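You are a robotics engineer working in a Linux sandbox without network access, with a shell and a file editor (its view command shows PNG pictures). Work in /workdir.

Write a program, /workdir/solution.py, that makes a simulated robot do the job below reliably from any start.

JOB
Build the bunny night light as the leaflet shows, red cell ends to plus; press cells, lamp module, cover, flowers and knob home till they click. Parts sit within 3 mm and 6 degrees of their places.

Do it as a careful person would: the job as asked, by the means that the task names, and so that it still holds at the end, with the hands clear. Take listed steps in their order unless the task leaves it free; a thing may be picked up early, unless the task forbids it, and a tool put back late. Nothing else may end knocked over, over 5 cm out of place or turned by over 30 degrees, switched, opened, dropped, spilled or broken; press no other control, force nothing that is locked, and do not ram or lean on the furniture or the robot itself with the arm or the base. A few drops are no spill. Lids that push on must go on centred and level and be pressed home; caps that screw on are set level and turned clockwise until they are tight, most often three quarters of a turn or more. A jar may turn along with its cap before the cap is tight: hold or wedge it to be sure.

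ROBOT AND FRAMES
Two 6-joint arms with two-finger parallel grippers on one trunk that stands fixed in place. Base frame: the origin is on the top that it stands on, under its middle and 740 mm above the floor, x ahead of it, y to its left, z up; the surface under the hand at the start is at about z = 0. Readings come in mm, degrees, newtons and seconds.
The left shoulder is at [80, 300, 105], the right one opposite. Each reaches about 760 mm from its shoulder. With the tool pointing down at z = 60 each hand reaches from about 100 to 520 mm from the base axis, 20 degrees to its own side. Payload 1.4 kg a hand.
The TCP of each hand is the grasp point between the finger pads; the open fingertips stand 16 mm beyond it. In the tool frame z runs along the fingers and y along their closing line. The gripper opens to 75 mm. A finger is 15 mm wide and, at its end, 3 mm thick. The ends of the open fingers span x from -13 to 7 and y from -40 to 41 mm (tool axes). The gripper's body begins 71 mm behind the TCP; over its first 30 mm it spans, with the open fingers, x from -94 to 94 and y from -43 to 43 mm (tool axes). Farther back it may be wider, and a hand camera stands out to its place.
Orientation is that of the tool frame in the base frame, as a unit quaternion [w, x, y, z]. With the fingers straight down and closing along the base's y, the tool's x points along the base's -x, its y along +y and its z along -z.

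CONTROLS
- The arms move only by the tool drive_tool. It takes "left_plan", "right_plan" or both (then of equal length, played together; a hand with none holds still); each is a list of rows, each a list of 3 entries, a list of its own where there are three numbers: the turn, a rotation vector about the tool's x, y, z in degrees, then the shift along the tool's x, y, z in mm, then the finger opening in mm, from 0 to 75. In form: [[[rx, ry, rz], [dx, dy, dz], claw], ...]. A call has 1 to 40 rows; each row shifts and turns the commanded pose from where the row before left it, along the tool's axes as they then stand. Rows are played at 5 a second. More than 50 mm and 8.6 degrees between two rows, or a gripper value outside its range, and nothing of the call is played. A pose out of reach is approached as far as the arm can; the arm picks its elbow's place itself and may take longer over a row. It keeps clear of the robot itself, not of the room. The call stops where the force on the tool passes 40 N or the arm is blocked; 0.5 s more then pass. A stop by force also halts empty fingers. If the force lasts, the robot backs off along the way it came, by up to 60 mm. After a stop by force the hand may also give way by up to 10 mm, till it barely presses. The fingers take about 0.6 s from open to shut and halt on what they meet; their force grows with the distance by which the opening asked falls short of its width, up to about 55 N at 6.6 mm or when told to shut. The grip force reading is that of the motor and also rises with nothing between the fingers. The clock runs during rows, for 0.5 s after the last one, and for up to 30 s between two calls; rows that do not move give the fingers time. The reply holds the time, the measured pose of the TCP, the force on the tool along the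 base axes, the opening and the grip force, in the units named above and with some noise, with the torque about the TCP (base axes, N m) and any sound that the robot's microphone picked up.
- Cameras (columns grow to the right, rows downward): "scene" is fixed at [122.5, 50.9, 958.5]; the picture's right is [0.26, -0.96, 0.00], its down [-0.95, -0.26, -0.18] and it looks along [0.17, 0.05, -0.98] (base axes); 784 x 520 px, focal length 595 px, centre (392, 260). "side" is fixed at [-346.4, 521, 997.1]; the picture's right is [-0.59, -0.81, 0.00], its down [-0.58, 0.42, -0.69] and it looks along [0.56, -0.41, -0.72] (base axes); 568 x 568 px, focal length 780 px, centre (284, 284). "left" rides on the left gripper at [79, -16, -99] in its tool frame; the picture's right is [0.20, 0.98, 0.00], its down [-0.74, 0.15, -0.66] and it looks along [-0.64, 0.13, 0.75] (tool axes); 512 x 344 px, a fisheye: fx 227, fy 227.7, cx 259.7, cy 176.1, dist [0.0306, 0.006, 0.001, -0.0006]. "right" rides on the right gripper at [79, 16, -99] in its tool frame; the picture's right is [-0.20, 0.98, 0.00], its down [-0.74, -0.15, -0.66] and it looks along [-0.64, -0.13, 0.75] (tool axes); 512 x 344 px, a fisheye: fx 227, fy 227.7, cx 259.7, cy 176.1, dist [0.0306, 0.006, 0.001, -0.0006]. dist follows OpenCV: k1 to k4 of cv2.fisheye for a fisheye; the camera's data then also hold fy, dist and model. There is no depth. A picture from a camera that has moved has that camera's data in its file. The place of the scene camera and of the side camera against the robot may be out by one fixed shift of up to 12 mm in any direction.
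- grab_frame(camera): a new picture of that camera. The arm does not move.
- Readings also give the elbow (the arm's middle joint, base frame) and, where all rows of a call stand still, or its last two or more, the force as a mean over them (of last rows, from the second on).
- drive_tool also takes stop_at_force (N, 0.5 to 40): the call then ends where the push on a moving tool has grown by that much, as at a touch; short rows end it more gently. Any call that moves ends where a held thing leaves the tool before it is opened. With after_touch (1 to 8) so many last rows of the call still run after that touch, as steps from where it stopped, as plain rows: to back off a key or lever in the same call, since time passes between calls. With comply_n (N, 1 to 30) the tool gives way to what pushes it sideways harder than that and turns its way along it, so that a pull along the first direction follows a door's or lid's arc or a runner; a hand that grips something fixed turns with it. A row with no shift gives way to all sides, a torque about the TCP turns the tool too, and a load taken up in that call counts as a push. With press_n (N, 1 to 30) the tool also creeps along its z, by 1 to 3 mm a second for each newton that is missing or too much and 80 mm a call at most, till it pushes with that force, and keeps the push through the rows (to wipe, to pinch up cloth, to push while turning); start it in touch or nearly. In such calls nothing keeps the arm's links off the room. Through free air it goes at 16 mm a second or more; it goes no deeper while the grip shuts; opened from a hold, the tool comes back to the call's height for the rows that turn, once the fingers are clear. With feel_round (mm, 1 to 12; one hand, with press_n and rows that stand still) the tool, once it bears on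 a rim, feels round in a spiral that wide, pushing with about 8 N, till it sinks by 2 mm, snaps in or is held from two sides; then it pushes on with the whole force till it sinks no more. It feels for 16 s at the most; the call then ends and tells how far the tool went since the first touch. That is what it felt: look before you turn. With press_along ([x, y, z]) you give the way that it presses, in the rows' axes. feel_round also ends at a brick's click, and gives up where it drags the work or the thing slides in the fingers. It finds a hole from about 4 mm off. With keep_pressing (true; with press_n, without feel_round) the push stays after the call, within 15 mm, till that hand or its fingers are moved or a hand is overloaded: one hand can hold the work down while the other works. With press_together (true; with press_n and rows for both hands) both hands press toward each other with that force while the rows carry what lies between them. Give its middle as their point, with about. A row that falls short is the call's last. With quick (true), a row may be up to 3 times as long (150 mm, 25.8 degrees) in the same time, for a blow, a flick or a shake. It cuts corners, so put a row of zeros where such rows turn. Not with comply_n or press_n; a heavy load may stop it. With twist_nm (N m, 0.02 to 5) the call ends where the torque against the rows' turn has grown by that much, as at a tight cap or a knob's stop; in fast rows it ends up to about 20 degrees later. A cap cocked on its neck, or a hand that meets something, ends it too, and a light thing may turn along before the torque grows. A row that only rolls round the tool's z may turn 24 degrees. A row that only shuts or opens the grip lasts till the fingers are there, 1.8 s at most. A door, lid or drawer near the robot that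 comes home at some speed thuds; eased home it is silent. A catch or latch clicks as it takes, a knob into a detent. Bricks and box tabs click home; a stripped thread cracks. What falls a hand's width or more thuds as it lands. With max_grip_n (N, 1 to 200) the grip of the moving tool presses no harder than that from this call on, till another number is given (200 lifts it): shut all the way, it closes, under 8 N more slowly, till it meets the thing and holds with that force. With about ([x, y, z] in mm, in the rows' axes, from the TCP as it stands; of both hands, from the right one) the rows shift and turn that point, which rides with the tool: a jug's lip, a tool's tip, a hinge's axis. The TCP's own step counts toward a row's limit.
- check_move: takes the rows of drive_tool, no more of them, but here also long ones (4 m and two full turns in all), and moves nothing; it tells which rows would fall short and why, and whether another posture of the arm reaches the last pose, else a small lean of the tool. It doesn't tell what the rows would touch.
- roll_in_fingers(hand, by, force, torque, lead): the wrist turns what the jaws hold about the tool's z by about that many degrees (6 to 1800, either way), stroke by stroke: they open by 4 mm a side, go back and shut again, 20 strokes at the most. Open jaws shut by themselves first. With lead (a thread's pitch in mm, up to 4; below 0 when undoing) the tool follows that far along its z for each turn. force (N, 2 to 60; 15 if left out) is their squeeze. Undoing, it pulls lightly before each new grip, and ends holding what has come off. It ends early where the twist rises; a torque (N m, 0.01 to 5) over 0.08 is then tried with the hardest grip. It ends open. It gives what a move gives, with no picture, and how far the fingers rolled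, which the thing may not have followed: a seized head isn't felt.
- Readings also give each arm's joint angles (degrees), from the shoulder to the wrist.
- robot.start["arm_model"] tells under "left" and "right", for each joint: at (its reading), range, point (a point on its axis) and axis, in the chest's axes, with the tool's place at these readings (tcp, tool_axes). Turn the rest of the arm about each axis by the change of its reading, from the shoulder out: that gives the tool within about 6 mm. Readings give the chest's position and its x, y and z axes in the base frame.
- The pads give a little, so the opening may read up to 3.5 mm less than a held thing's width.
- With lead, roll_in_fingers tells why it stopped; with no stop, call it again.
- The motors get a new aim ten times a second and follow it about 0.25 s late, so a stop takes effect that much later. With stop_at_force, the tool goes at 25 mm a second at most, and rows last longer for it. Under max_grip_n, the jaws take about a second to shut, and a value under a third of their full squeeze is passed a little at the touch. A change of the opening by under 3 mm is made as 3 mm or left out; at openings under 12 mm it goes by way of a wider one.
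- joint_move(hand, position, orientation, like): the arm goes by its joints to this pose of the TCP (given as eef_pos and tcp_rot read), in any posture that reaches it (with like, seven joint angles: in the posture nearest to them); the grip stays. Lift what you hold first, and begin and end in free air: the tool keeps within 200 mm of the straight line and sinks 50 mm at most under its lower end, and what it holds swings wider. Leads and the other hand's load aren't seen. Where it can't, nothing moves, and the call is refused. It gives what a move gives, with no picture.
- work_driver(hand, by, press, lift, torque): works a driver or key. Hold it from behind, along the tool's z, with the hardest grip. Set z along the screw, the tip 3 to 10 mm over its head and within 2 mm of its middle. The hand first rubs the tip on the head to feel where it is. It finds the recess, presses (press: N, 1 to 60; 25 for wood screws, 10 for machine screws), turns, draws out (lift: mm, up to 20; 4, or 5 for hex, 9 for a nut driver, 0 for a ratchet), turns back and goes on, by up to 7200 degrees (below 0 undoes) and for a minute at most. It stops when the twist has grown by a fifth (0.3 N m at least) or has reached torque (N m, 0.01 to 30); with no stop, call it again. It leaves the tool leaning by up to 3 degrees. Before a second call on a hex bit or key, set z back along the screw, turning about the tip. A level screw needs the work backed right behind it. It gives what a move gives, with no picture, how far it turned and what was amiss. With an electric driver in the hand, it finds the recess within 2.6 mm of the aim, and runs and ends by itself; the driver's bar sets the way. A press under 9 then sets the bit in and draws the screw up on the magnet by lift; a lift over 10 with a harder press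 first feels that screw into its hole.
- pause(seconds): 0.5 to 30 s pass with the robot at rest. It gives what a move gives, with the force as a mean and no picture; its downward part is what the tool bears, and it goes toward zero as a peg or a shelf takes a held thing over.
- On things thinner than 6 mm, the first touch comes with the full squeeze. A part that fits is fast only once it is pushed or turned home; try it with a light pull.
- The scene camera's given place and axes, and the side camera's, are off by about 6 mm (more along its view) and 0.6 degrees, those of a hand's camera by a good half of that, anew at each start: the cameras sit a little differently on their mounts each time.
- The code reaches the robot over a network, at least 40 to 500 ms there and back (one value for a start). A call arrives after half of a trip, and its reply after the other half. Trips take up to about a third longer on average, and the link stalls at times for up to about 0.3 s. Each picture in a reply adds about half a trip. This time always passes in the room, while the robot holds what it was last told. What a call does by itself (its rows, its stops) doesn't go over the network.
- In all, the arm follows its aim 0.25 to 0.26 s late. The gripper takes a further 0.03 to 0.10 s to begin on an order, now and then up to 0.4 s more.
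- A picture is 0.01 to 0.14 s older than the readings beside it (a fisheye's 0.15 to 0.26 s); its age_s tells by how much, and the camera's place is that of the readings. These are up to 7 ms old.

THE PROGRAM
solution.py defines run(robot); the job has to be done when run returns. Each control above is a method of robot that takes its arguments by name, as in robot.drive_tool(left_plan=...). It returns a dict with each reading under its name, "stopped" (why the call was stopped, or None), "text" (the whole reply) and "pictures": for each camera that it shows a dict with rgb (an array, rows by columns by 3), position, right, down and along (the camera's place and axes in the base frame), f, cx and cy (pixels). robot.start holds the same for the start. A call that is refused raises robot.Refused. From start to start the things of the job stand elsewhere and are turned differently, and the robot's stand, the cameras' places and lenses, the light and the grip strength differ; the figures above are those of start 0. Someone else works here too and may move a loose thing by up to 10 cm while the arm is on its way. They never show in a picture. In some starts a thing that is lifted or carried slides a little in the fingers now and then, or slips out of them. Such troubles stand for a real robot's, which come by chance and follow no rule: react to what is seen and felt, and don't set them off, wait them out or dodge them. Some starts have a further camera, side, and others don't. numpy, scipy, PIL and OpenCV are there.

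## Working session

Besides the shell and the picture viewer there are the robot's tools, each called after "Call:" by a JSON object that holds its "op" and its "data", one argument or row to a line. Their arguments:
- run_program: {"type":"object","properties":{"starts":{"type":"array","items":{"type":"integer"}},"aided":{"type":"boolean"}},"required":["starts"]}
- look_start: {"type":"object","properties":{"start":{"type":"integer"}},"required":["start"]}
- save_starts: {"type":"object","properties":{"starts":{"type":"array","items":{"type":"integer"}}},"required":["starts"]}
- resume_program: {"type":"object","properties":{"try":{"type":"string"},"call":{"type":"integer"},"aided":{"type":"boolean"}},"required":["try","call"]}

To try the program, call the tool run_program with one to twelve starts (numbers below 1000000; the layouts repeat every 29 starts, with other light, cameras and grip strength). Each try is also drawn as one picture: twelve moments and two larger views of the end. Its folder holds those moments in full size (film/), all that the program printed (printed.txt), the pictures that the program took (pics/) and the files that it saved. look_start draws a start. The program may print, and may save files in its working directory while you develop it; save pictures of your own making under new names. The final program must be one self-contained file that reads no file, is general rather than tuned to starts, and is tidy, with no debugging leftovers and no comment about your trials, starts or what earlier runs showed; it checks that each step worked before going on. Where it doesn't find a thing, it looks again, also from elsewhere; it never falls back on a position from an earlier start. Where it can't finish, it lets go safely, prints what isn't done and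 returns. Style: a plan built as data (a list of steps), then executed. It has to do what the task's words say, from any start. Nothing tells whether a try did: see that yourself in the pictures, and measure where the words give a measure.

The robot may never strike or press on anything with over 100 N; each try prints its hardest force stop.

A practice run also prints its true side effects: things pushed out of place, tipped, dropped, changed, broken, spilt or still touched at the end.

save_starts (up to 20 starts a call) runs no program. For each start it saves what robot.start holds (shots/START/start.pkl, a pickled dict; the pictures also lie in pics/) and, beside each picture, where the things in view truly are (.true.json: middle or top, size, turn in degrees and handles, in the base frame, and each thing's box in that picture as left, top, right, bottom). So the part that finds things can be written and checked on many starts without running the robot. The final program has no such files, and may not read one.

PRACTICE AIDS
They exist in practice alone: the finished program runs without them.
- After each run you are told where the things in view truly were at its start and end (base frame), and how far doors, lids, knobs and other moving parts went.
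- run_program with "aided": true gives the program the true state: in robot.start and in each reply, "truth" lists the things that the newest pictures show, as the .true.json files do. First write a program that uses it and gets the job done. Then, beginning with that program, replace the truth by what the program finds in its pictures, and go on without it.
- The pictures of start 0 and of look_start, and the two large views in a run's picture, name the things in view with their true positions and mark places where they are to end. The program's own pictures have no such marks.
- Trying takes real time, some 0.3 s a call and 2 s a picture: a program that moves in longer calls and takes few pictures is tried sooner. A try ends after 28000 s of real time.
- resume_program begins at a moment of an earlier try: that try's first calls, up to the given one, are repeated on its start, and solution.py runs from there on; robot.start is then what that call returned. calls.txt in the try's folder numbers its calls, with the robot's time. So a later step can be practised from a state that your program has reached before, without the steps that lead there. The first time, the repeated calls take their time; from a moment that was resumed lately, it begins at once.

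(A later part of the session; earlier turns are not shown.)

```bash
cd /workdir && cat src/c_vision.py src/d_chain.py
```

```text
# ----------------------------------------------------------------------------
# Vision: shapes are drawn into pictures and their edges fitted to the real ones.
# ----------------------------------------------------------------------------

VEIL = 70.0  # added to a colour, it makes the camera's response to shade about proportional


class Body:
    """A shape at the pose T; the last fit saw the part `seen` of its `edges`."""

    def __init__(self, shape, T):
        self.shape, self.T, self.prior = shape, T, T
        self.seen, self.edges = 0.0, 0

    @property
    def sighted(self):
        return self.edges >= 12 and self.seen > 0.42

    @property
    def merit(self):
        return self.seen * (self.seen * self.edges) ** 0.2

    def correct(self, d):
        self.T = nudge(self.T, d)


class View:
    """A picture with its lens, and the pose T of its camera."""

    def __init__(self, picture):
        u, _, vt = np.linalg.svd(np.c_[picture["right"], picture["down"], picture["along"]])
        self.T = self.prior = self.given = pose(picture["position"], u @ vt)
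        self.f = np.array([picture["f"], picture.get("fy", picture["f"])], float)
        self.centre = np.array([picture["cx"], picture["cy"]], float)
        self.dist = np.array(picture["dist"], float) if picture.get("model") == "fisheye" else None
        self.rgb = balanced(picture["rgb"])
        self.tones = tone(cv2.GaussianBlur(self.rgb, (0, 0), 0.8)).astype(np.float32)
        self.size = np.array(self.rgb.shape[1::-1])
        self.spacing = 2.0 if self.dist is None else 3.0  # pixels between the points of an edge
        self.screens = []  # (shape, pose in the camera's frame) of what stands in the way
        self.terms = {}  # how the camera's pose follows from the belief

    def bend(self, angle):
        return angle * np.polyval(np.r_[self.dist[::-1], 1.0], angle ** 2)

    def project(self, points, T=None):
        T = self.T if T is None else T
        p = (np.asarray(points, float) - T[:3, 3]) @ T[:3, :3]
        if self.dist is None:
            return p[..., :2] / np.maximum(p[..., 2:], 1e-6) * self.f + self.centre
        r = np.maximum(np.hypot(p[..., 0], p[..., 1]), 1e-9)
        return p[..., :2] * (self.bend(np.arctan2(r, p[..., 2])) / r)[..., None] * self.f + self.centre

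    def rays(self, pixels):
        m = (np.asarray(pixels, float) - self.centre) / self.f
        r = np.maximum(np.linalg.norm(m, axis=-1, keepdims=True), 1e-9)
        angle = np.arctan(r)
        if self.dist is not None:
            angle = r
            for _ in range(5):
                angle = angle * r / self.bend(angle)
        return np.concatenate([m / r * np.sin(angle), np.cos(angle)], -1) @ self.T[:3, :3].T

    def on_level(self, pixels, z):
        """Where the rays through these pixels meet the height z."""
        rays, eye = self.rays(pixels), self.T[:3, 3]
        return eye + rays * ((z - eye[2]) / np.minimum(rays[..., 2], -1e-6))[..., None]

    def shows(self, pixels, margin=3):
        inside = ((pixels > margin) & (pixels < self.size - 1 - margin)).all(-1)
        if self.dist is not None:
            inside &= np.linalg.norm(pixels - self.centre, axis=-1) < 0.485 * self.size[0] - margin
        return inside

    def screened(self):
        """An image of a quarter of the size: 1 where something stands in the way."""
        pixels = np.dstack(np.meshgrid(*(np.arange(0, n, 4) for n in self.size)))
        return np.float32(self.cast([], pixels.reshape(-1, 2))[1] >= 0).reshape(pixels.shape[:2])

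    def cast(self, bodies, pixels):
        """For each pixel: the depth, the body (-1: none) and its shaded colour (NaN: unknown)."""
        rays = self.rays(pixels)
        depth, owner, colour = np.full(len(rays), np.inf), np.full(len(rays), -1), np.full((len(rays), 3), np.nan)
        for k, body in enumerate(list(bodies) + [Body(shape, self.T @ T) for shape, T in self.screens]):
            R = body.T[:3, :3]
            d, which, normal = body.shape.cast(apply(inv(body.T), self.T[:3, 3]), rays @ R)
            hit = d < depth
            palette = np.array([solid[3] or (np.nan,) * 3 for solid in body.shape.solids], float)
            depth[hit], owner[hit] = d[hit], k
            light = 0.66 + 0.34 * np.maximum(normal[hit] @ R[2], -0.3)
            if body.shape.plain:
                light[:] = 0.9
            colour[hit] = (palette[which[hit]] + VEIL) * light[:, None] - VEIL
        return depth, owner, colour


def balanced(rgb):
    """The picture as floats, with the colour cast taken out and the grey table top at a set brightness."""
    image = np.asarray(rgb, np.float32)[..., :3]
    few = image[::4, ::4].reshape(-1, 3)
    few = few[(few.min(1) > 45) & (few.max(1) < 245)]
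    if len(few) < 50:
        return image
    chroma = np.log(few[:, ::2] / few[:, 1:2])
    grey = np.zeros(2)
    for width in (0.16, 0.1, 0.06, 0.04, 0.04):
        weight = np.exp(-0.5 * ((chroma - grey) ** 2).sum(1) / width ** 2) + 1e-9
        grey = weight @ chroma / weight.sum()
    order = np.argsort(few[:, 1])
    level = few[order, 1][np.searchsorted(np.cumsum(weight[order]), weight.sum() / 2)]
    gain = np.clip(140 / level, 0.8, 1.3) * np.exp([-grey[0], 0, -grey[1]])
    return image * gain.astype(np.float32)


def sample(image, pixels, how=cv2.INTER_LINEAR):
    flat = np.asarray(pixels, np.float32).reshape(-1, 2)
    padded = np.zeros((-(-len(flat) // 1024) * 1024 or 1024, 2), np.float32)
    padded[:len(flat)] = flat
    values = cv2.remap(image, padded.reshape(-1, 1024, 2), None, how, borderMode=cv2.BORDER_REPLICATE)
    return values.reshape(len(padded), -1)[:len(flat)].reshape(*pixels.shape[:-1], -1)


def tone(rgb):
    """Log brightness and two colour contrasts, which shade hardly changes."""
    r, g, b = np.moveaxis(np.log(np.maximum(rgb, 0) + VEIL), -1, 0)
    return np.stack([(r + g + b) / 2, 2.7 * (r - g), 2.7 * (g - b)], -1)


def unlike(seen, due):
    """How badly two tones agree (about 1 for plainly different things), forgiving light and shade."""
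    light, u, v = np.moveaxis(seen - due, -1, 0)
    vivid = np.hypot(due[..., 1], due[..., 2])
    paler = (u * due[..., 1] + v * due[..., 2]) / (vivid + 1e-6)
    return (light / 0.8) ** 2 + (paler / (0.32 + 0.45 * vivid)) ** 2 + (u * u + v * v - paler ** 2) / (0.32 + 0.15 * vivid) ** 2


class Edges:
    """The edges that a body should show in a view, with the tones on both of their sides."""

    def __init__(self, view, body, bodies, spacing=3.0, side=1.3):
        eye = view.T[:3, 3]
        points, tangents, solid = body.shape.outline(apply(inv(body.T), eye), spacing / view.f[0])
        world = apply(body.T, points)
        pixels = view.project(world)
        keep = view.shows(pixels, 5) & np.array([s[3] is not None for s in body.shape.solids])[solid]
        points, world, pixels = points[keep], world[keep], pixels[keep]
        run = unit(view.project(world + 0.05 * tangents[keep] @ body.T[:3, :3].T) - pixels)
        normal = np.c_[run[:, 1], -run[:, 0]]
        cast = view.cast(bodies, np.vstack([pixels, pixels - side * normal, pixels + side * normal]))
        depth, owner, colour = (c.reshape(3, len(pixels), *c.shape[1:]) for c in cast)
        tones, known = tone(colour[1:]), ~np.isnan(colour[1:, :, 0])
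        keep = (depth[0] > np.linalg.norm(world - eye, axis=1) - 0.6) & (known | (owner[1:] < 0)).all(0)
        keep &= (owner[1:] == list(bodies).index(body)).any(0)
        keep &= ~known.all(0) | (np.linalg.norm(tones[1] - tones[0], axis=1) > 0.15)
        self.view, self.body = view, body
        self.points, self.normal, self.tones = points[keep], normal[keep], tones[:, keep]

    def pixels(self, T=None, camera=None):
        return self.view.project(apply(self.body.T if T is None else T, self.points), camera)

    def likeness(self, before, after):
        """How much the tones on both sides, given as (edge, try, 3), look like those of each edge."""
        step, want = after - before, unit(self.tones[1] - self.tones[0])[:, None]
        size = np.linalg.norm(step, axis=-1)
        agree = np.nan_to_num((step * want).sum(-1) / (size + 1e-6), nan=0.8).clip(0, 1) ** 2
        wrong = sum(np.nan_to_num(unlike(seen, due[:, None])) for seen, due in zip((before, after), self.tones))
        return agree * size / (size + 0.12) / (1 + wrong)

    def scan(self, nudges, pivot, most=160, side=1.6):
        """How well the picture shows the body after each of these small nudges about the pivot."""
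        some = copy.copy(self)
        every = slice(None, None, len(self.points) // most + 1)
        some.tones, normal = self.tones[:, every], self.normal[every, None]
        world = apply(self.body.T, self.points[every])
        slopes = np.concatenate([np.broadcast_to(np.eye(3), (len(world), 3, 3)),
                                 np.radians(np.cross(np.eye(3), (world - pivot)[:, None]))], 1)
        scores = []
        for batch in np.array_split(nudges, len(nudges) // 1000 + 1):
            pixels = self.view.project(world[:, None] + batch @ slopes)
            sides = (sample(self.view.tones, pixels + s * normal) for s in (-side, side))
            scores.append(np.where(self.view.shows(pixels), some.likeness(*sides), 0.05).mean(0))
        return np.concatenate(scores)

    def match(self, reach):
        """Find each edge along its normal, within `reach` pixels: sets where it was found and how surely."""
        steps = np.arange(-np.ceil(reach) - 2, np.ceil(reach) + 2.1, 0.5)
        start = self.pixels()
        rgb = sample(self.view.rgb, start[:, None] + steps[:, None] * self.normal[:, None], cv2.INTER_CUBIC)
        slope = np.linalg.norm(rgb[:, 4:-2] - rgb[:, 2:-4], axis=-1)
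        quality = self.likeness(tone(rgb[:, :-6]), tone(rgb[:, 6:]))
        steps, rows = steps[4:-4], np.arange(len(start))
        low, mid, high = slope[:, :-2], slope[:, 1:-1], slope[:, 2:]
        score = ((mid >= low) & (mid > high)) * quality[:, 1:-1] * mid / (mid + 10.0)
        best = (score * np.exp(-0.5 * (steps / reach) ** 2)).argmax(1)
        low, mid, high = low[rows, best], mid[rows, best], high[rows, best]
        offset = steps[best] + 0.25 * ((high - low) / np.maximum(2 * mid - low - high, 1e-6)).clip(-1, 1)
        self.found, self.weight = start + offset[:, None] * self.normal, score[rows, best]

    def error(self, T=None, camera=None):
        return ((self.pixels(T, camera) - self.found) * self.normal).sum(1)


def fit(view, bodies, targets, free, spread, reach=(6, 4, 3, 2, 1.5)):
    """Move what is free (the view, or bodies) till the targets' edges lie on the picture.

    `spread` is the covariance of the free poses about their priors. Sets how much of each target was seen, and
    returns the information that the picture holds about the free poses."""
    stiff, nudges = np.linalg.inv(spread), np.eye(6) * 0.02
    for k, width in enumerate(reach):
        if k % 2 == 0 or k == len(reach) - 1:
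            sets = [e for e in (Edges(view, b, bodies, view.spacing) for b in targets) if len(e.points)]
        slopes = []
        for e in sets:
            e.match(width)
            error, J = e.error(), np.zeros((len(e.points), len(stiff)))
            for x, moved in ((e.body, e.error), (view, lambda T: e.error(camera=T))):
                if x in free:
                    J[:, 6 * free.index(x):][:, :6] = np.array([moved(nudge(x.T, d)) - error for d in nudges]).T / 0.02
            slopes.append(J)
        for scale in (0.7, 0.4, 0.25):
            information, pull = 0 * stiff, stiff @ np.concatenate([gap(x.prior, x.T) for x in free])
            for e, J in zip(sets, slopes):
                error = e.error()
                weight = e.weight / (1 + (error / (scale * width)) ** 2) ** 2 / max(0.5, 0.25 * width) ** 2
                information, pull = information + (J.T * weight) @ J, pull + J.T @ (weight * error)
            for x, d in zip(free, np.linalg.solve(stiff + information, -pull).reshape(-1, 6)):
                x.T = nudge(x.T, d)
    for body in targets:
        good = [(e.weight > 0.08) & (np.abs(e.error()) < 1.0) for e in sets if e.body is body]
        body.edges = sum(map(len, good))
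        body.seen = sum(g.sum() for g in good) / max(body.edges, 1)
    return information


def likeliest(sets, spread, pivot, draws=2000):
    """The nudge about the pivot, drawn from this covariance, with which the edges lie best on the picture."""
    random, root = np.random.default_rng(0), np.linalg.cholesky(spread + 1e-6 * np.eye(6))
    share = unit([len(e.points) ** 0.25 for e in sets]) ** 2
    best = np.zeros((1, 6))
    for width, side, count, keep in ((1.0, 3.0, draws, 12), (0.3, 2.2, 900, 6), (0.1, 1.6, 500, 1)):
        tries = np.vstack([best, best[np.arange(count) % len(best)] + width * random.normal(size=(count, 6))])
        scores = sum(w * e.scan(tries @ root.T, pivot, int(12 + 110 * w), side) for w, e in zip(share, sets))
        best = tries[np.argsort(-scores * np.exp(-0.015 * (tries ** 2).sum(1)))[:keep]]
    return root @ best[0]


class Belief:
    """One Gaussian over small corrections, six numbers each, to the poses of things, arms and cameras."""

    def __init__(self):
        self.owners, self.P = [], np.zeros((0, 0))

    def loosen(self, owner, spread, keep=1.0):
        """Keep only this part of what is known about the owner, and add a spread to it."""
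        if owner not in self.owners:
            self.owners.append(owner)
            self.P = np.pad(self.P, (0, 6))
        k = slice(6 * self.owners.index(owner), 6 * self.owners.index(owner) + 6)
        self.P[k] *= keep
        self.P[:, k] *= keep
        self.P[k, k] += np.diag(np.square(spread))

    def link(self, sums):
        """The matrix that gives some poses' corrections, each a sum {owner: factor} of those kept here."""
        return np.block([[terms.get(owner, np.zeros((6, 6))) for owner in self.owners] for terms in sums])

    def spread(self, link):
        return link @ self.P @ link.T

    def learn(self, link, change, information):
        """Take in a fit that moved the linked poses by `change`."""
        spread = self.spread(link)
        gain = np.linalg.solve(spread, link @ self.P).T
        self.P -= gain @ (spread - np.linalg.inv(np.linalg.inv(spread) + information)) @ gain.T
        self.P = (self.P + self.P.T) / 2
        for owner, d in zip(self.owners, (gain @ change).reshape(-1, 6)):
            owner.correct(d)


# ----------------------------------------------------------------------------
# Kinematics, from the robot's own model of its arms.
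# ----------------------------------------------------------------------------

JOINTS = [0, 1, 3, 4, 5, 6]  # the readings of the six joints that move
DOWN = turn(y=180)  # the tool with its fingers straight down


class Chain:
    """Forward and inverse kinematics of one arm; both take whole arrays of postures or poses."""

    def __init__(self, start, side):
        model, chest = start["arm_model"][side], np.array(start["chest position"])
        self.home, self.range = np.array(model["at"])[JOINTS], np.array(model["range"])[JOINTS]
        self.points, self.axes = np.array(model["point"])[JOINTS] + chest, unit(model["axis"])[JOINTS]
        self.skews = np.cross(np.eye(3), self.axes[:, None])
        u, _, vt = np.linalg.svd(np.array(model["tool_axes"]).T)
        self.tool = pose(np.array(model["tcp"]) + chest, u @ vt)

    def frames(self, q):
        """The tool's pose, a point on each joint's axis, and these axes."""
        angles = np.radians(np.asarray(q, float) - self.home)[..., None, None]
        T, points, axes = np.eye(4), [], []
        for k, (point, axis, skew) in enumerate(zip(self.points, self.axes, self.skews)):
            R = np.eye(3) + np.sin(angles[..., k, :, :]) * skew + (1 - np.cos(angles[..., k, :, :])) * skew @ skew
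            step = np.zeros(R.shape[:-2] + (4, 4))
            step[..., :3, :3], step[..., :3, 3], step[..., 3, 3] = R, point - R @ point, 1
            T = T @ step
            points.append(T[..., :3, :3] @ point + T[..., :3, 3])
            axes.append(T[..., :3, :3] @ axis)
        return T @ self.tool, np.stack(points, -2), np.stack(axes, -2)

    def forward(self, q):
        """The tool's pose, and its Jacobian (mm and degrees for each degree)."""
        T, points, axes = self.frames(q)
        J = np.concatenate([np.radians(np.cross(axes, T[..., None, :3, 3] - points)), axes], -1)
        return T, np.swapaxes(J, -1, -2)

    def roughly(self, T):
        """A first guess at the posture for a tool pose."""
        q = np.zeros(T.shape[:-2] + (6,)) + self.home
        wrist = T[..., :2, 3] - 100 * T[..., :2, 2] - self.points[0, :2]
        q[..., 0] = np.degrees(np.arctan2(wrist[..., 1], wrist[..., 0]))
        q[..., 5] = wrap(q[..., 0] - np.degrees(np.arctan2(-T[..., 0, 1], T[..., 1, 1])))
        return q

    def inverse(self, T, q):
        """The posture near q for a tool pose; NaN where there is none."""
        weight = np.array([1, 1, 1, 3.5, 3.5, 3.5])
        for _ in range(24):
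            now, J = self.forward(q)
            twist = np.cross(now[..., :3, :3], T[..., :3, :3], axis=-2).sum(-1) / 2
            error = np.concatenate([T[..., :3, 3] - now[..., :3, 3], np.degrees(twist)], -1) * weight
            if np.abs(error).max() < 0.003:
                break
            Jt = np.swapaxes(J, -1, -2) * weight
            step = np.linalg.solve(Jt @ np.swapaxes(Jt, -1, -2) + 0.01 * np.eye(6), Jt @ error[..., None])[..., 0]
            q = q + step / np.maximum(np.abs(step).max(-1, keepdims=True) / 20, 1)
        return np.where(np.abs(error).max(-1, keepdims=True) < 0.1, q, np.nan)

    def nearest(self, T, q, margin=3.0):
        """The posture near q, within the joints' ranges, that has the tool at T's place and leans least from T."""
        weight = np.array([1, 1, 1, 0.3, 0.3, 0.3])
        low, high = (self.range + (margin, -margin)).T
        q = np.clip(q, low, high)
        for _ in range(25):
            now, J = self.forward(q)
            J, error = J * weight[:, None], gap(now, T) * weight
            for _ in range(3):
                step = np.linalg.solve(J.T @ J + 0.002 * np.eye(6), J.T @ error)
                J = J * ~(((q <= low) & (step < 0)) | ((q >= high) & (step > 0)))
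            q = np.clip(q + step / max(np.abs(step).max() / 10, 1), low, high)
            if np.abs(step).max() < 0.002:
                break
        return q

    def margin(self, q):
        """How far the posture is from the nearest end of a joint."""
        return np.nan_to_num(np.minimum(q - self.range[:, 0], self.range[:, 1] - q).min(-1), nan=-180.0)
```

```bash
cd /workdir && cat src/e_arm.py src/f_bench.py
```

```text
# ----------------------------------------------------------------------------
# Arms. Poses given to and by an arm are true ones; postures are as the motors read them.
# ----------------------------------------------------------------------------

class Setback(Exception):
    """A step did not work out this time."""


class Offsets:
    """Six numbers by which readings are off."""

    def __init__(self, belief, spread):
        self.value = np.zeros(6)
        belief.loosen(self, spread)

    def correct(self, d):
        self.value = self.value + d


class Arm:
    SLACK = np.array([0.3, 0.85, -0.65, 0.5, 0.4, 0.4])  # degrees by which friction lets each joint lag
    SHAKE = np.outer([1.6, -1.45, 1.3, -1.15, 1.0, -0.85, 0.7, -0.5, 0.0], SLACK)  # a dying shake
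    STIFFNESS = np.array([1.4, 1.4, 1.4, 0.175, 0.175, 0.175])  # N m for each degree of lag
    DRIFT = np.array([0.8, 0.8, 1.3, 0.25, 0.25, 0.2])  # the part of the tool's error that changes with the posture

    def __init__(self, robot, side, belief):
        self.robot, self.side, self.belief = robot, side, belief
        self.chain = Chain(robot.start, side)
        self.offsets = Offsets(belief, [0.4, 0.45, 0.3, 3.0, 1.8, 2.6])
        self.sag, self.drift = Offsets(belief, [1.5, 1.5, 1.2, 0.3, 0.35, 0.3]), Offsets(belief, self.DRIFT)
        self.sag.correct([0, 0, 0, 0, -0.8, 0])
        self.start_slopes = self.chain.forward(self.chain.home)[1] * np.c_[[1, 1, 1, 0, 0, 0]]
        self.q, self.clicks = self.chain.home, 0
        self.load, self.grip = None, None  # the thing that it holds, and that thing's pose in the tool's frame
        self.note(robot.start)
        self.aim, self.opening = self.read, 75.0
        self.mount, self.calibrated = inv(self.read) @ View(robot.start["pictures"][side]).T, False

    def hear(self, reply):
        self.clicks += any(sound in reply["text"] for sound in ("snap", "click"))

    def note(self, reply):
        """Take in the readings of a reply."""
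        before = self.q
        self.read = pose(reply[self.side + "_eef_pos"], from_quaternion(reply[self.side + "_tcp_rot"]))
        self.q = self.chain.nearest(self.read, np.array(reply[self.side + "_joint angles"])[JOINTS], -5)
        self.width = reply[self.side + "_opening"]
        self.hear(reply)
        keep = np.exp(-(np.abs(self.q - before).max() + 0.3) / 40)
        self.drift.value = self.drift.value * keep
        self.belief.loosen(self.drift, self.DRIFT * np.sqrt(1 - keep ** 2), keep)

    @property
    def bias(self):
        """The tool's error beside the joints' offsets; the readings are zeroed in the starting posture."""
        return self.sag.value + self.drift.value - self.start_slopes @ self.offsets.value

    def pose_at(self, q):
        return nudge(self.chain.forward(q + self.offsets.value)[0], self.bias)

    @property
    def T(self):
        return self.pose_at(self.q)

    def exact(self, T, near=None):
        """The postures for these tool poses, whatever the joints' ranges."""
        near = self.chain.roughly(T) if near is None else near
        return self.chain.inverse(nudge(T, -self.bias), near + self.offsets.value) - self.offsets.value

    def posture(self, T, near=None):
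        """The posture that brings the tool to T, or as near to it as the joints allow."""
        q = self.exact(T, near)
        if self.chain.margin(q) < 3:
            q = self.chain.roughly(T) if near is None else near
            for _ in range(3):
                q = self.chain.nearest(nudge(self.chain.forward(q)[0], gap(self.pose_at(q), T)), q)
        return q

    def hull(self):
        """Rough solids of the whole arm."""
        T, joints, _ = self.chain.frames(self.q)
        cube = box((-42, 42), (-42, 42), (-42, 42))
        ends = [joints[0] * (1, 1, 0), *joints[1:4], apply(T, (0, 0, -110))]
        return [np.vstack([a + cube, b + cube]) for a, b in zip(ends, ends[1:])] + [
            apply(T, points) for points in (box((-94, 100), (-65, 65), (-70, -130)), box((-50, 6), (-60, 60), (16, -70)))]

    def view(self, picture=None):
        """A picture of the hand camera, with the fingers screened off."""
        if picture is None:
            reply = self.robot.grab_frame(camera=self.side)
            self.hear(reply)
            picture = reply["pictures"][self.side]
        if not self.calibrated and not self.load:
            self.find_fingers(picture)
        view = View(picture)
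        view.T = view.prior = self.T @ self.mount
        hand = [points for points, _ in finger_solids(self.width)] + [box((-70, 6), (-65, 65), (-45, -100))]
        view.screens = [(Shape([(points, None) for points in hand]), inv(self.mount))]
        T, J = self.chain.forward(self.q + self.offsets.value)
        to_lens = lever(T[:3, :3] @ self.mount[:3, 3])
        view.terms = {self.offsets: to_lens @ (J - self.start_slopes), self.sag: to_lens, self.drift: to_lens}
        self.belief.loosen(self.drift, [0.2, 0.2, 0.2, 0.08, 0.08, 0.08])
        return view

    def find_fingers(self, picture):
        """Work out from the empty fingers in a picture how the camera sits on the hand."""
        view, fingers = View(picture), Body(Shape(finger_solids(self.width), plain=True), DOWN)
        view.T = view.prior = DOWN @ self.mount
        spread = np.diag([4.5, 3.0, 4.5, 0.3, 0.3, 0.3]) ** 2
        view.T = nudge(view.T, -likeliest([Edges(view, fingers, [fingers])], spread, view.T[:3, 3]))
        fit(view, [fingers], [fingers], [view], spread, (3, 2, 1.5))
        if fingers.seen > 0.5:
            self.mount, self.calibrated = inv(DOWN) @ view.T, True

    def drive(self, poses, **options):
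        """Command these poses as the motors read them; raises a Setback where that is cut short or the load is lost."""
        moves = [inv(a) @ b for a, b in zip([self.aim] + poses, poses)]
        rows = [[rotvec(D).tolist(), D[:3, 3].tolist(), float(self.opening)] for D in moves]
        reply = self.robot.drive_tool(**{self.side + "_plan": rows}, **options)
        self.note(reply)
        self.aim = self.read if reply["stopped"] or "out of reach" in reply["text"] else poses[-1]
        if self.load and not self.opening and ("left the tool" in reply["text"] or self.width < 5):
            name, self.load = self.load.name, None
            raise Setback("the %s slipped out of the fingers" % name)
        if self.aim is self.read:
            raise Setback("the %s arm fell short (%s)" % (self.side, reply["stopped"] or "out of reach"))

    def play(self, postures, step=40.0):
        """Command these postures, one after another, in rows of at most `step` mm."""
        poses, last = [self.aim], self.chain.nearest(self.aim, self.q, -5)
        for q in postures:
            for count in itertools.count(int(np.abs(q - last).max() / 12) + 1):
                way = self.chain.forward(np.linspace(last, q, count + 1))[0]
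                if all(norm(d[:3]) < step and norm(d[3:]) < 8 for d in map(gap, way, way[1:])):
                    break
            poses, last = poses + list(way[1:]), q
        for k in range(1, len(poses), 40):
            self.drive(poses[k:k + 40])

    def fingers(self, opening, **options):
        self.opening = opening
        self.drive([self.aim] * 2, **options)

    def line(self, T, step=12.0):
        """Postures along the straight way from the tool's present pose to T."""
        start, way = self.T, [self.q]
        d = gap(start, T)
        n = int(max(norm(d[:3]) / step, norm(d[3:]) / 5)) + 1
        for k in range(n):
            way.append(self.posture(nudge(start, d * (k + 1) / n), way[-1]))
        return way[1:]

    def trembling(self, postures):
        """The same way with a tremble on it, which keeps friction from pulling the tool aside."""
        return [q + (-1) ** k * 1.1 * self.SLACK for k, q in enumerate(postures)]

    def settle(self, T, within, tries=3, way=None):
        """Come to rest at T in free air: a dying shake leaves each joint in the middle of its slack."""
        way = way or self.line(T)
        q = self.posture(T, way[-1])
        for _ in range(tries):
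            self.play(way + list(q + self.SHAKE))
            way, self.aim = [], nudge(self.aim, 0.5 * gap(self.aim, self.read))
            if norm(gap(self.pose_at(q), self.T)[:3] * (1, 1, 0.4)) < within:
                break

    def pushing(self, T, force):
        """The posture to command so that the soft joints, with the tool held at T, push down with this force."""
        q = self.posture(T, self.q)
        J = self.chain.forward(q + self.offsets.value)[1]
        return q - np.degrees(J[2]) * force / 1000 / self.STIFFNESS

    def lowest(self, T):
        """The height of the lowest point of the hand and its load, with the tool at T."""
        points = np.vstack([box((-5, 6), (-40, 40), (16,)), box((-94, 100), (-65, 65), (-71,))])
        if self.load:
            points = np.vstack([points, apply(self.grip, self.load.outer)])
        return apply(T, points)[:, 2].min()

    def raised(self, q, height):
        """The posture straight above q that has the hand and its load above this height."""
        for _ in range(2):
            T = self.pose_at(q)
            if self.lowest(T) < height - 1:
                q = self.posture(shift(z=height - self.lowest(T)) @ T, q)
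        return q


# ----------------------------------------------------------------------------
# Finding things: their look from above is swept over the picture of the table.
# ----------------------------------------------------------------------------

AREA = np.array([[-60.0, -560.0], [620.0, 560.0]])  # the corners of the part of the table that matters


class Thing(Body):
    def __init__(self, kind):
        super().__init__(None, np.eye(4))
        self.kind, self.name, self.solids = kind, kind.name, []
        self.add(kind.solids, np.eye(4))

    def add(self, solids, T):
        """Make these solids, at the pose T in its own frame, a part of the thing."""
        self.solids = self.solids + [(apply(T, points), colour) for points, colour in solids]
        self.shape = Shape(self.solids, self.kind.plain)
        self.outer = self.shape.points[ConvexHull(self.shape.points).vertices]
        self.middle = (self.outer.min(0) + self.outer.max(0)) / 2
        self.radius = np.linalg.norm(self.outer - self.middle, axis=1).max()

    def covers(self, places, margin=0.0):
        """Whether these places lie under the thing."""
        sides = ConvexHull(apply(self.T, self.outer)[:, :2]).equations
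        return (places[..., :2] @ sides[:, :2].T + sides[:, 2]).max(-1) < margin


def grown(mask, cells):
    disc = cv2.getStructuringElement(cv2.MORPH_ELLIPSE, (2 * cells + 1,) * 2)
    return cv2.dilate(mask.astype(np.uint8), disc) > 0


def grain(image):
    """How strongly an image changes at each place, and twice the direction in which it does, as a complex number."""
    slope = np.gradient(np.atleast_3d(image), axis=0) + 1j * np.gradient(np.atleast_3d(image), axis=1)
    return (slope ** 2).sum(-1)


def guesses(view, thing, rest, level, others, count):
    """The poses, each `rest` turned and shifted, that best show the thing's colours and outline among the others."""
    radius = np.linalg.norm(apply(rest, thing.outer)[:, :2], axis=1).max()
    cell = float(np.clip(radius / 13, 1.5, 4))
    n = int(radius / cell) + 6
    heights, which = thing.shape.from_above(rest, np.dstack(np.mgrid[-n:n + 1, -n:n + 1] * cell))
    grid = np.dstack(np.mgrid[60:AREA[1, 0]:cell, AREA[0, 1]:AREA[1, 1]:cell])
    tones = cv2.GaussianBlur(view.tones, (0, 0), max(0.3, 0.3 * cell * view.f[0] / view.T[2, 3]))
    explained = np.zeros(tones.shape[:2], np.uint8)
    for other in others:
        for pixel in Edges(view, other, others).pixels():
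            cv2.circle(explained, pixel.round().astype(int).tolist(), 4, 1, -1)

    def at_height_of(mask):
        pixels = view.project(np.dstack([grid, np.full(grid.shape[:2], level + np.median(heights[mask]))]))
        shown = view.shows(pixels) & (sample(view.screened, pixels / 4)[..., 0] < 0.5)
        return sample(tones, pixels), shown, sample(explained, pixels, cv2.INTER_NEAREST)[..., 0] == 0

    def swept(image, kernel, yaw):
        kernel = cv2.warpAffine(np.float32(kernel), cv2.getRotationMatrix2D((n, n), yaw, 1), kernel.shape)
        return cv2.filter2D(np.float32(image), -1, kernel, borderType=cv2.BORDER_CONSTANT)

    layers = []
    for colour in sorted({solid[3] for solid in thing.shape.solids}):
        mask = np.isin(which, [k for k, solid in enumerate(thing.shape.solids) if solid[3] == colour])
        if mask.sum() >= 6:
            seen, shown, _ = at_height_of(mask)
            around = grown(mask, 4) & ~grown(mask, 1)
            like = np.exp(-3 * unlike(seen, tone(np.array(colour, float)))) * shown
            layers.append((like, mask / mask.sum() - 0.5 * around / around.sum(), mask.sum() ** 0.25))
    seen, shown, new = at_height_of(grown(which < 0, 1) & (which >= 0))
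    edges, rim = grain(seen) * shown * new, grain(cv2.GaussianBlur(np.float32(which >= 0), (0, 0), 0.8))
    edges, rim = edges / (np.abs(edges) + 0.04 ** 2), rim / np.abs(rim).sum()

    period = thing.kind.period if tilt_of(rest) < 1 else 360
    yaws = np.linspace(0, period, int(period * np.radians(radius / cell) / 3) + 1, endpoint=False)
    scores = []
    for yaw in yaws:
        turned = rim * np.exp(2j * np.radians(yaw))
        outline = swept(edges.real, turned.real, yaw) + swept(edges.imag, turned.imag, yaw)
        colours = sum(w * np.log(np.maximum(swept(like, kernel, yaw), 0) + 0.03) for like, kernel, w in layers)
        scores.append(np.exp(colours / sum(w for _, _, w in layers)) * (np.maximum(outline, 0) + 0.1))
    scores, found = np.array(scores), []
    for other in others:
        if (other.kind in BOARDS) == (thing.kind in BOARDS):
            scores *= ~other.covers(grid, 4)
    for _ in range(count):
        k, i, j = np.unravel_index(scores.argmax(), scores.shape)
        found.append((shift(*grid[i, j], level) @ turn(z=yaws[k]) @ rest, scores[k, i, j]))
        alike = np.abs(wrap(yaws - yaws[k], period or 360)) < 40
        scores[alike] *= np.linalg.norm(grid - grid[i, j], axis=-1) > 0.7 * radius
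    return found


# ----------------------------------------------------------------------------
# The bench: where everything stands, kept up to date from the pictures.
# ----------------------------------------------------------------------------

SAME = np.eye(6)
FLAT = np.array([3.0, 3.0, 0.15, 0.1, 0.1, 7.0])  # the doubt about a thing that has been spotted on level ground
ASKEW = np.array([4.0, 4.0, 3.0, 8.0, 8.0, 8.0])  # and about one that may lean


class Bench:
    def __init__(self, robot):
        self.robot, self.belief, self.standing = robot, Belief(), []
        self.arms = {side: Arm(robot, side, self.belief) for side in ("left", "right")}
        self.cameras = {name: Offsets(self.belief, [9, 9, 10, 0.5, 0.5, 0.5])
                        for name in ("scene", "side") if name in robot.start["pictures"]}
        for side, arm in self.arms.items():
            arm.find_fingers(robot.start["pictures"][side])

    def stand(self, thing, T, spread):
        """From now on the thing stands at T, give or take this spread."""
        thing.T = T
        self.belief.loosen(thing, spread, keep=0)
        if thing not in self.standing:
            self.standing.append(thing)

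    def all(self, kind):
        return [thing for thing in self.standing if thing.kind is kind]

    def levels(self, places):
        """The height of the table or board at each place."""
        boards = self.all(MAT) + self.all(TRAY)
        return BOARD * np.any([board.covers(places) for board in boards] + [np.zeros(places.shape[:-1], bool)], 0)

    def overview(self, camera):
        """Take a picture with a fixed camera, and update that camera and the things in view from it."""
        view = View(self.robot.grab_frame(camera=camera)["pictures"][camera])
        view.T = view.prior = nudge(view.T, self.cameras[camera].value)
        view.screens = [(Shape([(points, None) for points in arm.hull()]), inv(view.T)) for arm in self.arms.values()]
        view.terms = {self.cameras[camera]: SAME}
        self.register(view)
        return view

    def look(self, arm):
        """Take a picture with the hand's camera, and update the arm, its grip and the things in view from it."""
        view = arm.view()
        if arm.load:
            self.check_grip(arm, view)
            view.screens.append((Shape([(points, None) for points, _ in arm.load.solids]), inv(arm.mount) @ arm.grip))
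        self.register(view)
        return view

    def check_grip(self, arm, view):
        """See whether the load has slid or turned between the pads."""
        part, axes, outcomes = arm.load, np.kron(np.eye(2), arm.T[:3, :3]), []
        part.prior = arm.T @ arm.grip
        from_pads = lever(part.prior[:3, :3] @ -np.array(part.kind.pinch, float)) @ axes
        for spread, favour in (([0.5, 0.2, 0.4, 0.3, 0.5, 0.5], 1.15), ([3.0, 0.3, 3.0, 0.7, 6.0, 3.0], 1.0)):
            spread, part.T = from_pads @ np.diag(spread) ** 2 @ from_pads.T, part.prior
            edges = Edges(view, part, [part], view.spacing)
            if len(edges.points) >= 12:
                part.T = nudge(part.T, likeliest([edges], spread, part.T[:3, 3], 1000))
                fit(view, [part], [part], [part], spread, (2, 1.5, 1.5))
                if part.sighted:
                    outcomes.append((part.merit * favour, part.T))
        if outcomes:
            T = max(outcomes, key=lambda outcome: outcome[0])[1]
            if np.linalg.norm(apply(T, part.outer) - apply(part.prior, part.outer), axis=1).mean() > 0.7:
                arm.grip = inv(arm.T) @ T

    def register(self, view):
        """Fit the camera and all that stands in its view to the picture, and learn from that."""
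        for thing in self.standing:
            thing.prior, thing.seen, thing.edges = thing.T, 0.0, 0
            self.belief.loosen(thing, [0.1, 0.1, 0.01, 0.003, 0.003, 0.05])
        sets = [Edges(view, thing, self.standing, 2 * view.spacing) for thing in self.standing]
        sets = sorted((e for e in sets if len(e.points) >= 6), key=lambda e: -len(e.points))
        if not sets:
            return
        shown, eye = [e.body for e in sets], view.T[:3, 3]
        spread = self.belief.spread(self.belief.link([view.terms] + [{thing: SAME} for thing in shown]))
        relative = np.c_[-SAME, lever(eye - shown[0].T[:3, 3])]
        doubt = 2 * relative @ spread[:12, :12] @ relative.T + np.diag([1.5, 1.5, 1.0, 0.2, 0.2, 0.2]) ** 2
        view.T = nudge(view.T, -likeliest(sets, doubt, eye, int(np.clip(25 * np.trace(doubt[:3, :3]), 500, 5000))))
        fit(view, self.standing, shown, [view] + shown, spread, (4, 3, 2))
        for thing in shown:
            if not thing.sighted:
                thing.T = thing.prior
        self.learn(view, [thing for thing in shown if thing.sighted])

    def learn(self, view, things):
        """Finish the fit of the camera and these things, and take it into the belief."""
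        if not things:
            view.T = view.prior
            return
        link = self.belief.link([view.terms] + [{thing: SAME} for thing in things])
        information = fit(view, self.standing, things, [view] + things, self.belief.spread(link), (2, 1.5))
        change = np.concatenate([gap(x.prior, x.T) for x in [view] + things])
        for thing in things:
            thing.T = thing.prior
        self.belief.learn(link, change, information)
        for x in [view] + self.standing:
            x.prior = x.T

    def footings(self, view, thing, T):
        """The ways in which a thing that was spotted at T may stand there, as (pose, spread, favour)."""
        if thing.kind in BOARDS:
            return [(T, FLAT, 1.0)]
        levels, sight = np.unique(self.levels(apply(T, thing.outer))), apply(T, thing.middle) - view.T[:3, 3]
        ways = [(level, FLAT if tilt_of(T) < 1 else ASKEW, 1.0) for level in levels]
        if len(levels) > 1:
            ways.append((levels.mean(), ASKEW, 0.93))
        low = apply(T, thing.outer)[:, 2].min()
        return [(pose(sight / sight[2] * (level - low)) @ T, spread, favour) for level, spread, favour in ways]

    def tryout(self, view, thing, T, spread):
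        """Fit the thing, which is about at T, to the picture; gives the pose that the camera has in that fit."""
        bodies = [other for other in self.standing if other is not thing] + [thing]
        joint = np.zeros((12, 12))
        joint[:6, :6] = self.belief.spread(self.belief.link([view.terms]))
        about_middle = lever(T[:3, :3] @ -thing.middle)
        joint[6:, 6:] = about_middle @ np.diag(spread) ** 2 @ about_middle.T
        thing.T, thing.prior, thing.seen, thing.edges = T, T, 0.0, 0
        edges = Edges(view, thing, bodies, view.spacing)
        if len(edges.points) >= 12:
            thing.T = nudge(T, likeliest([edges], joint[6:, 6:], T[:3, 3], 1500))
            fit(view, bodies, [thing], [view, thing], joint, (3, 2, 1.5))
        camera, view.T = view.T, view.prior
        return camera

    def find(self, thing, view, rests=(np.eye(4),)):
        """Search the whole picture for the thing, and stand it where it is; tells whether it was there."""
        others, level = [other for other in self.standing if other is not thing], BOARD / 2 * (thing.kind not in BOARDS)
        spotted = [guess for rest in rests for guess in guesses(view, thing, rest, level, others, 4)]
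        spotted.sort(key=lambda guess: -guess[1])
        before, outcomes = thing.T, []
        for T, score in spotted[:5]:
            if score < max(0.03, 0.6 * spotted[0][1]) and outcomes or score < 0.02:
                break
            for start, spread, favour in self.footings(view, thing, T):
                camera = self.tryout(view, thing, start, spread)
                if thing.sighted and thing.seen > 0.5:
                    outcomes.append((thing.merit * favour * score ** 0.3, start, spread, thing.T, camera))
        if not outcomes:
            thing.T, thing.seen = before, 0.0
            return False
        _, start, spread, T, view.T = max(outcomes, key=lambda outcome: outcome[0])
        self.stand(thing, start, spread * (8, 8, 1, 1, 1, 2))
        thing.prior, thing.T = start, T
        self.learn(view, [thing])
        return True
```

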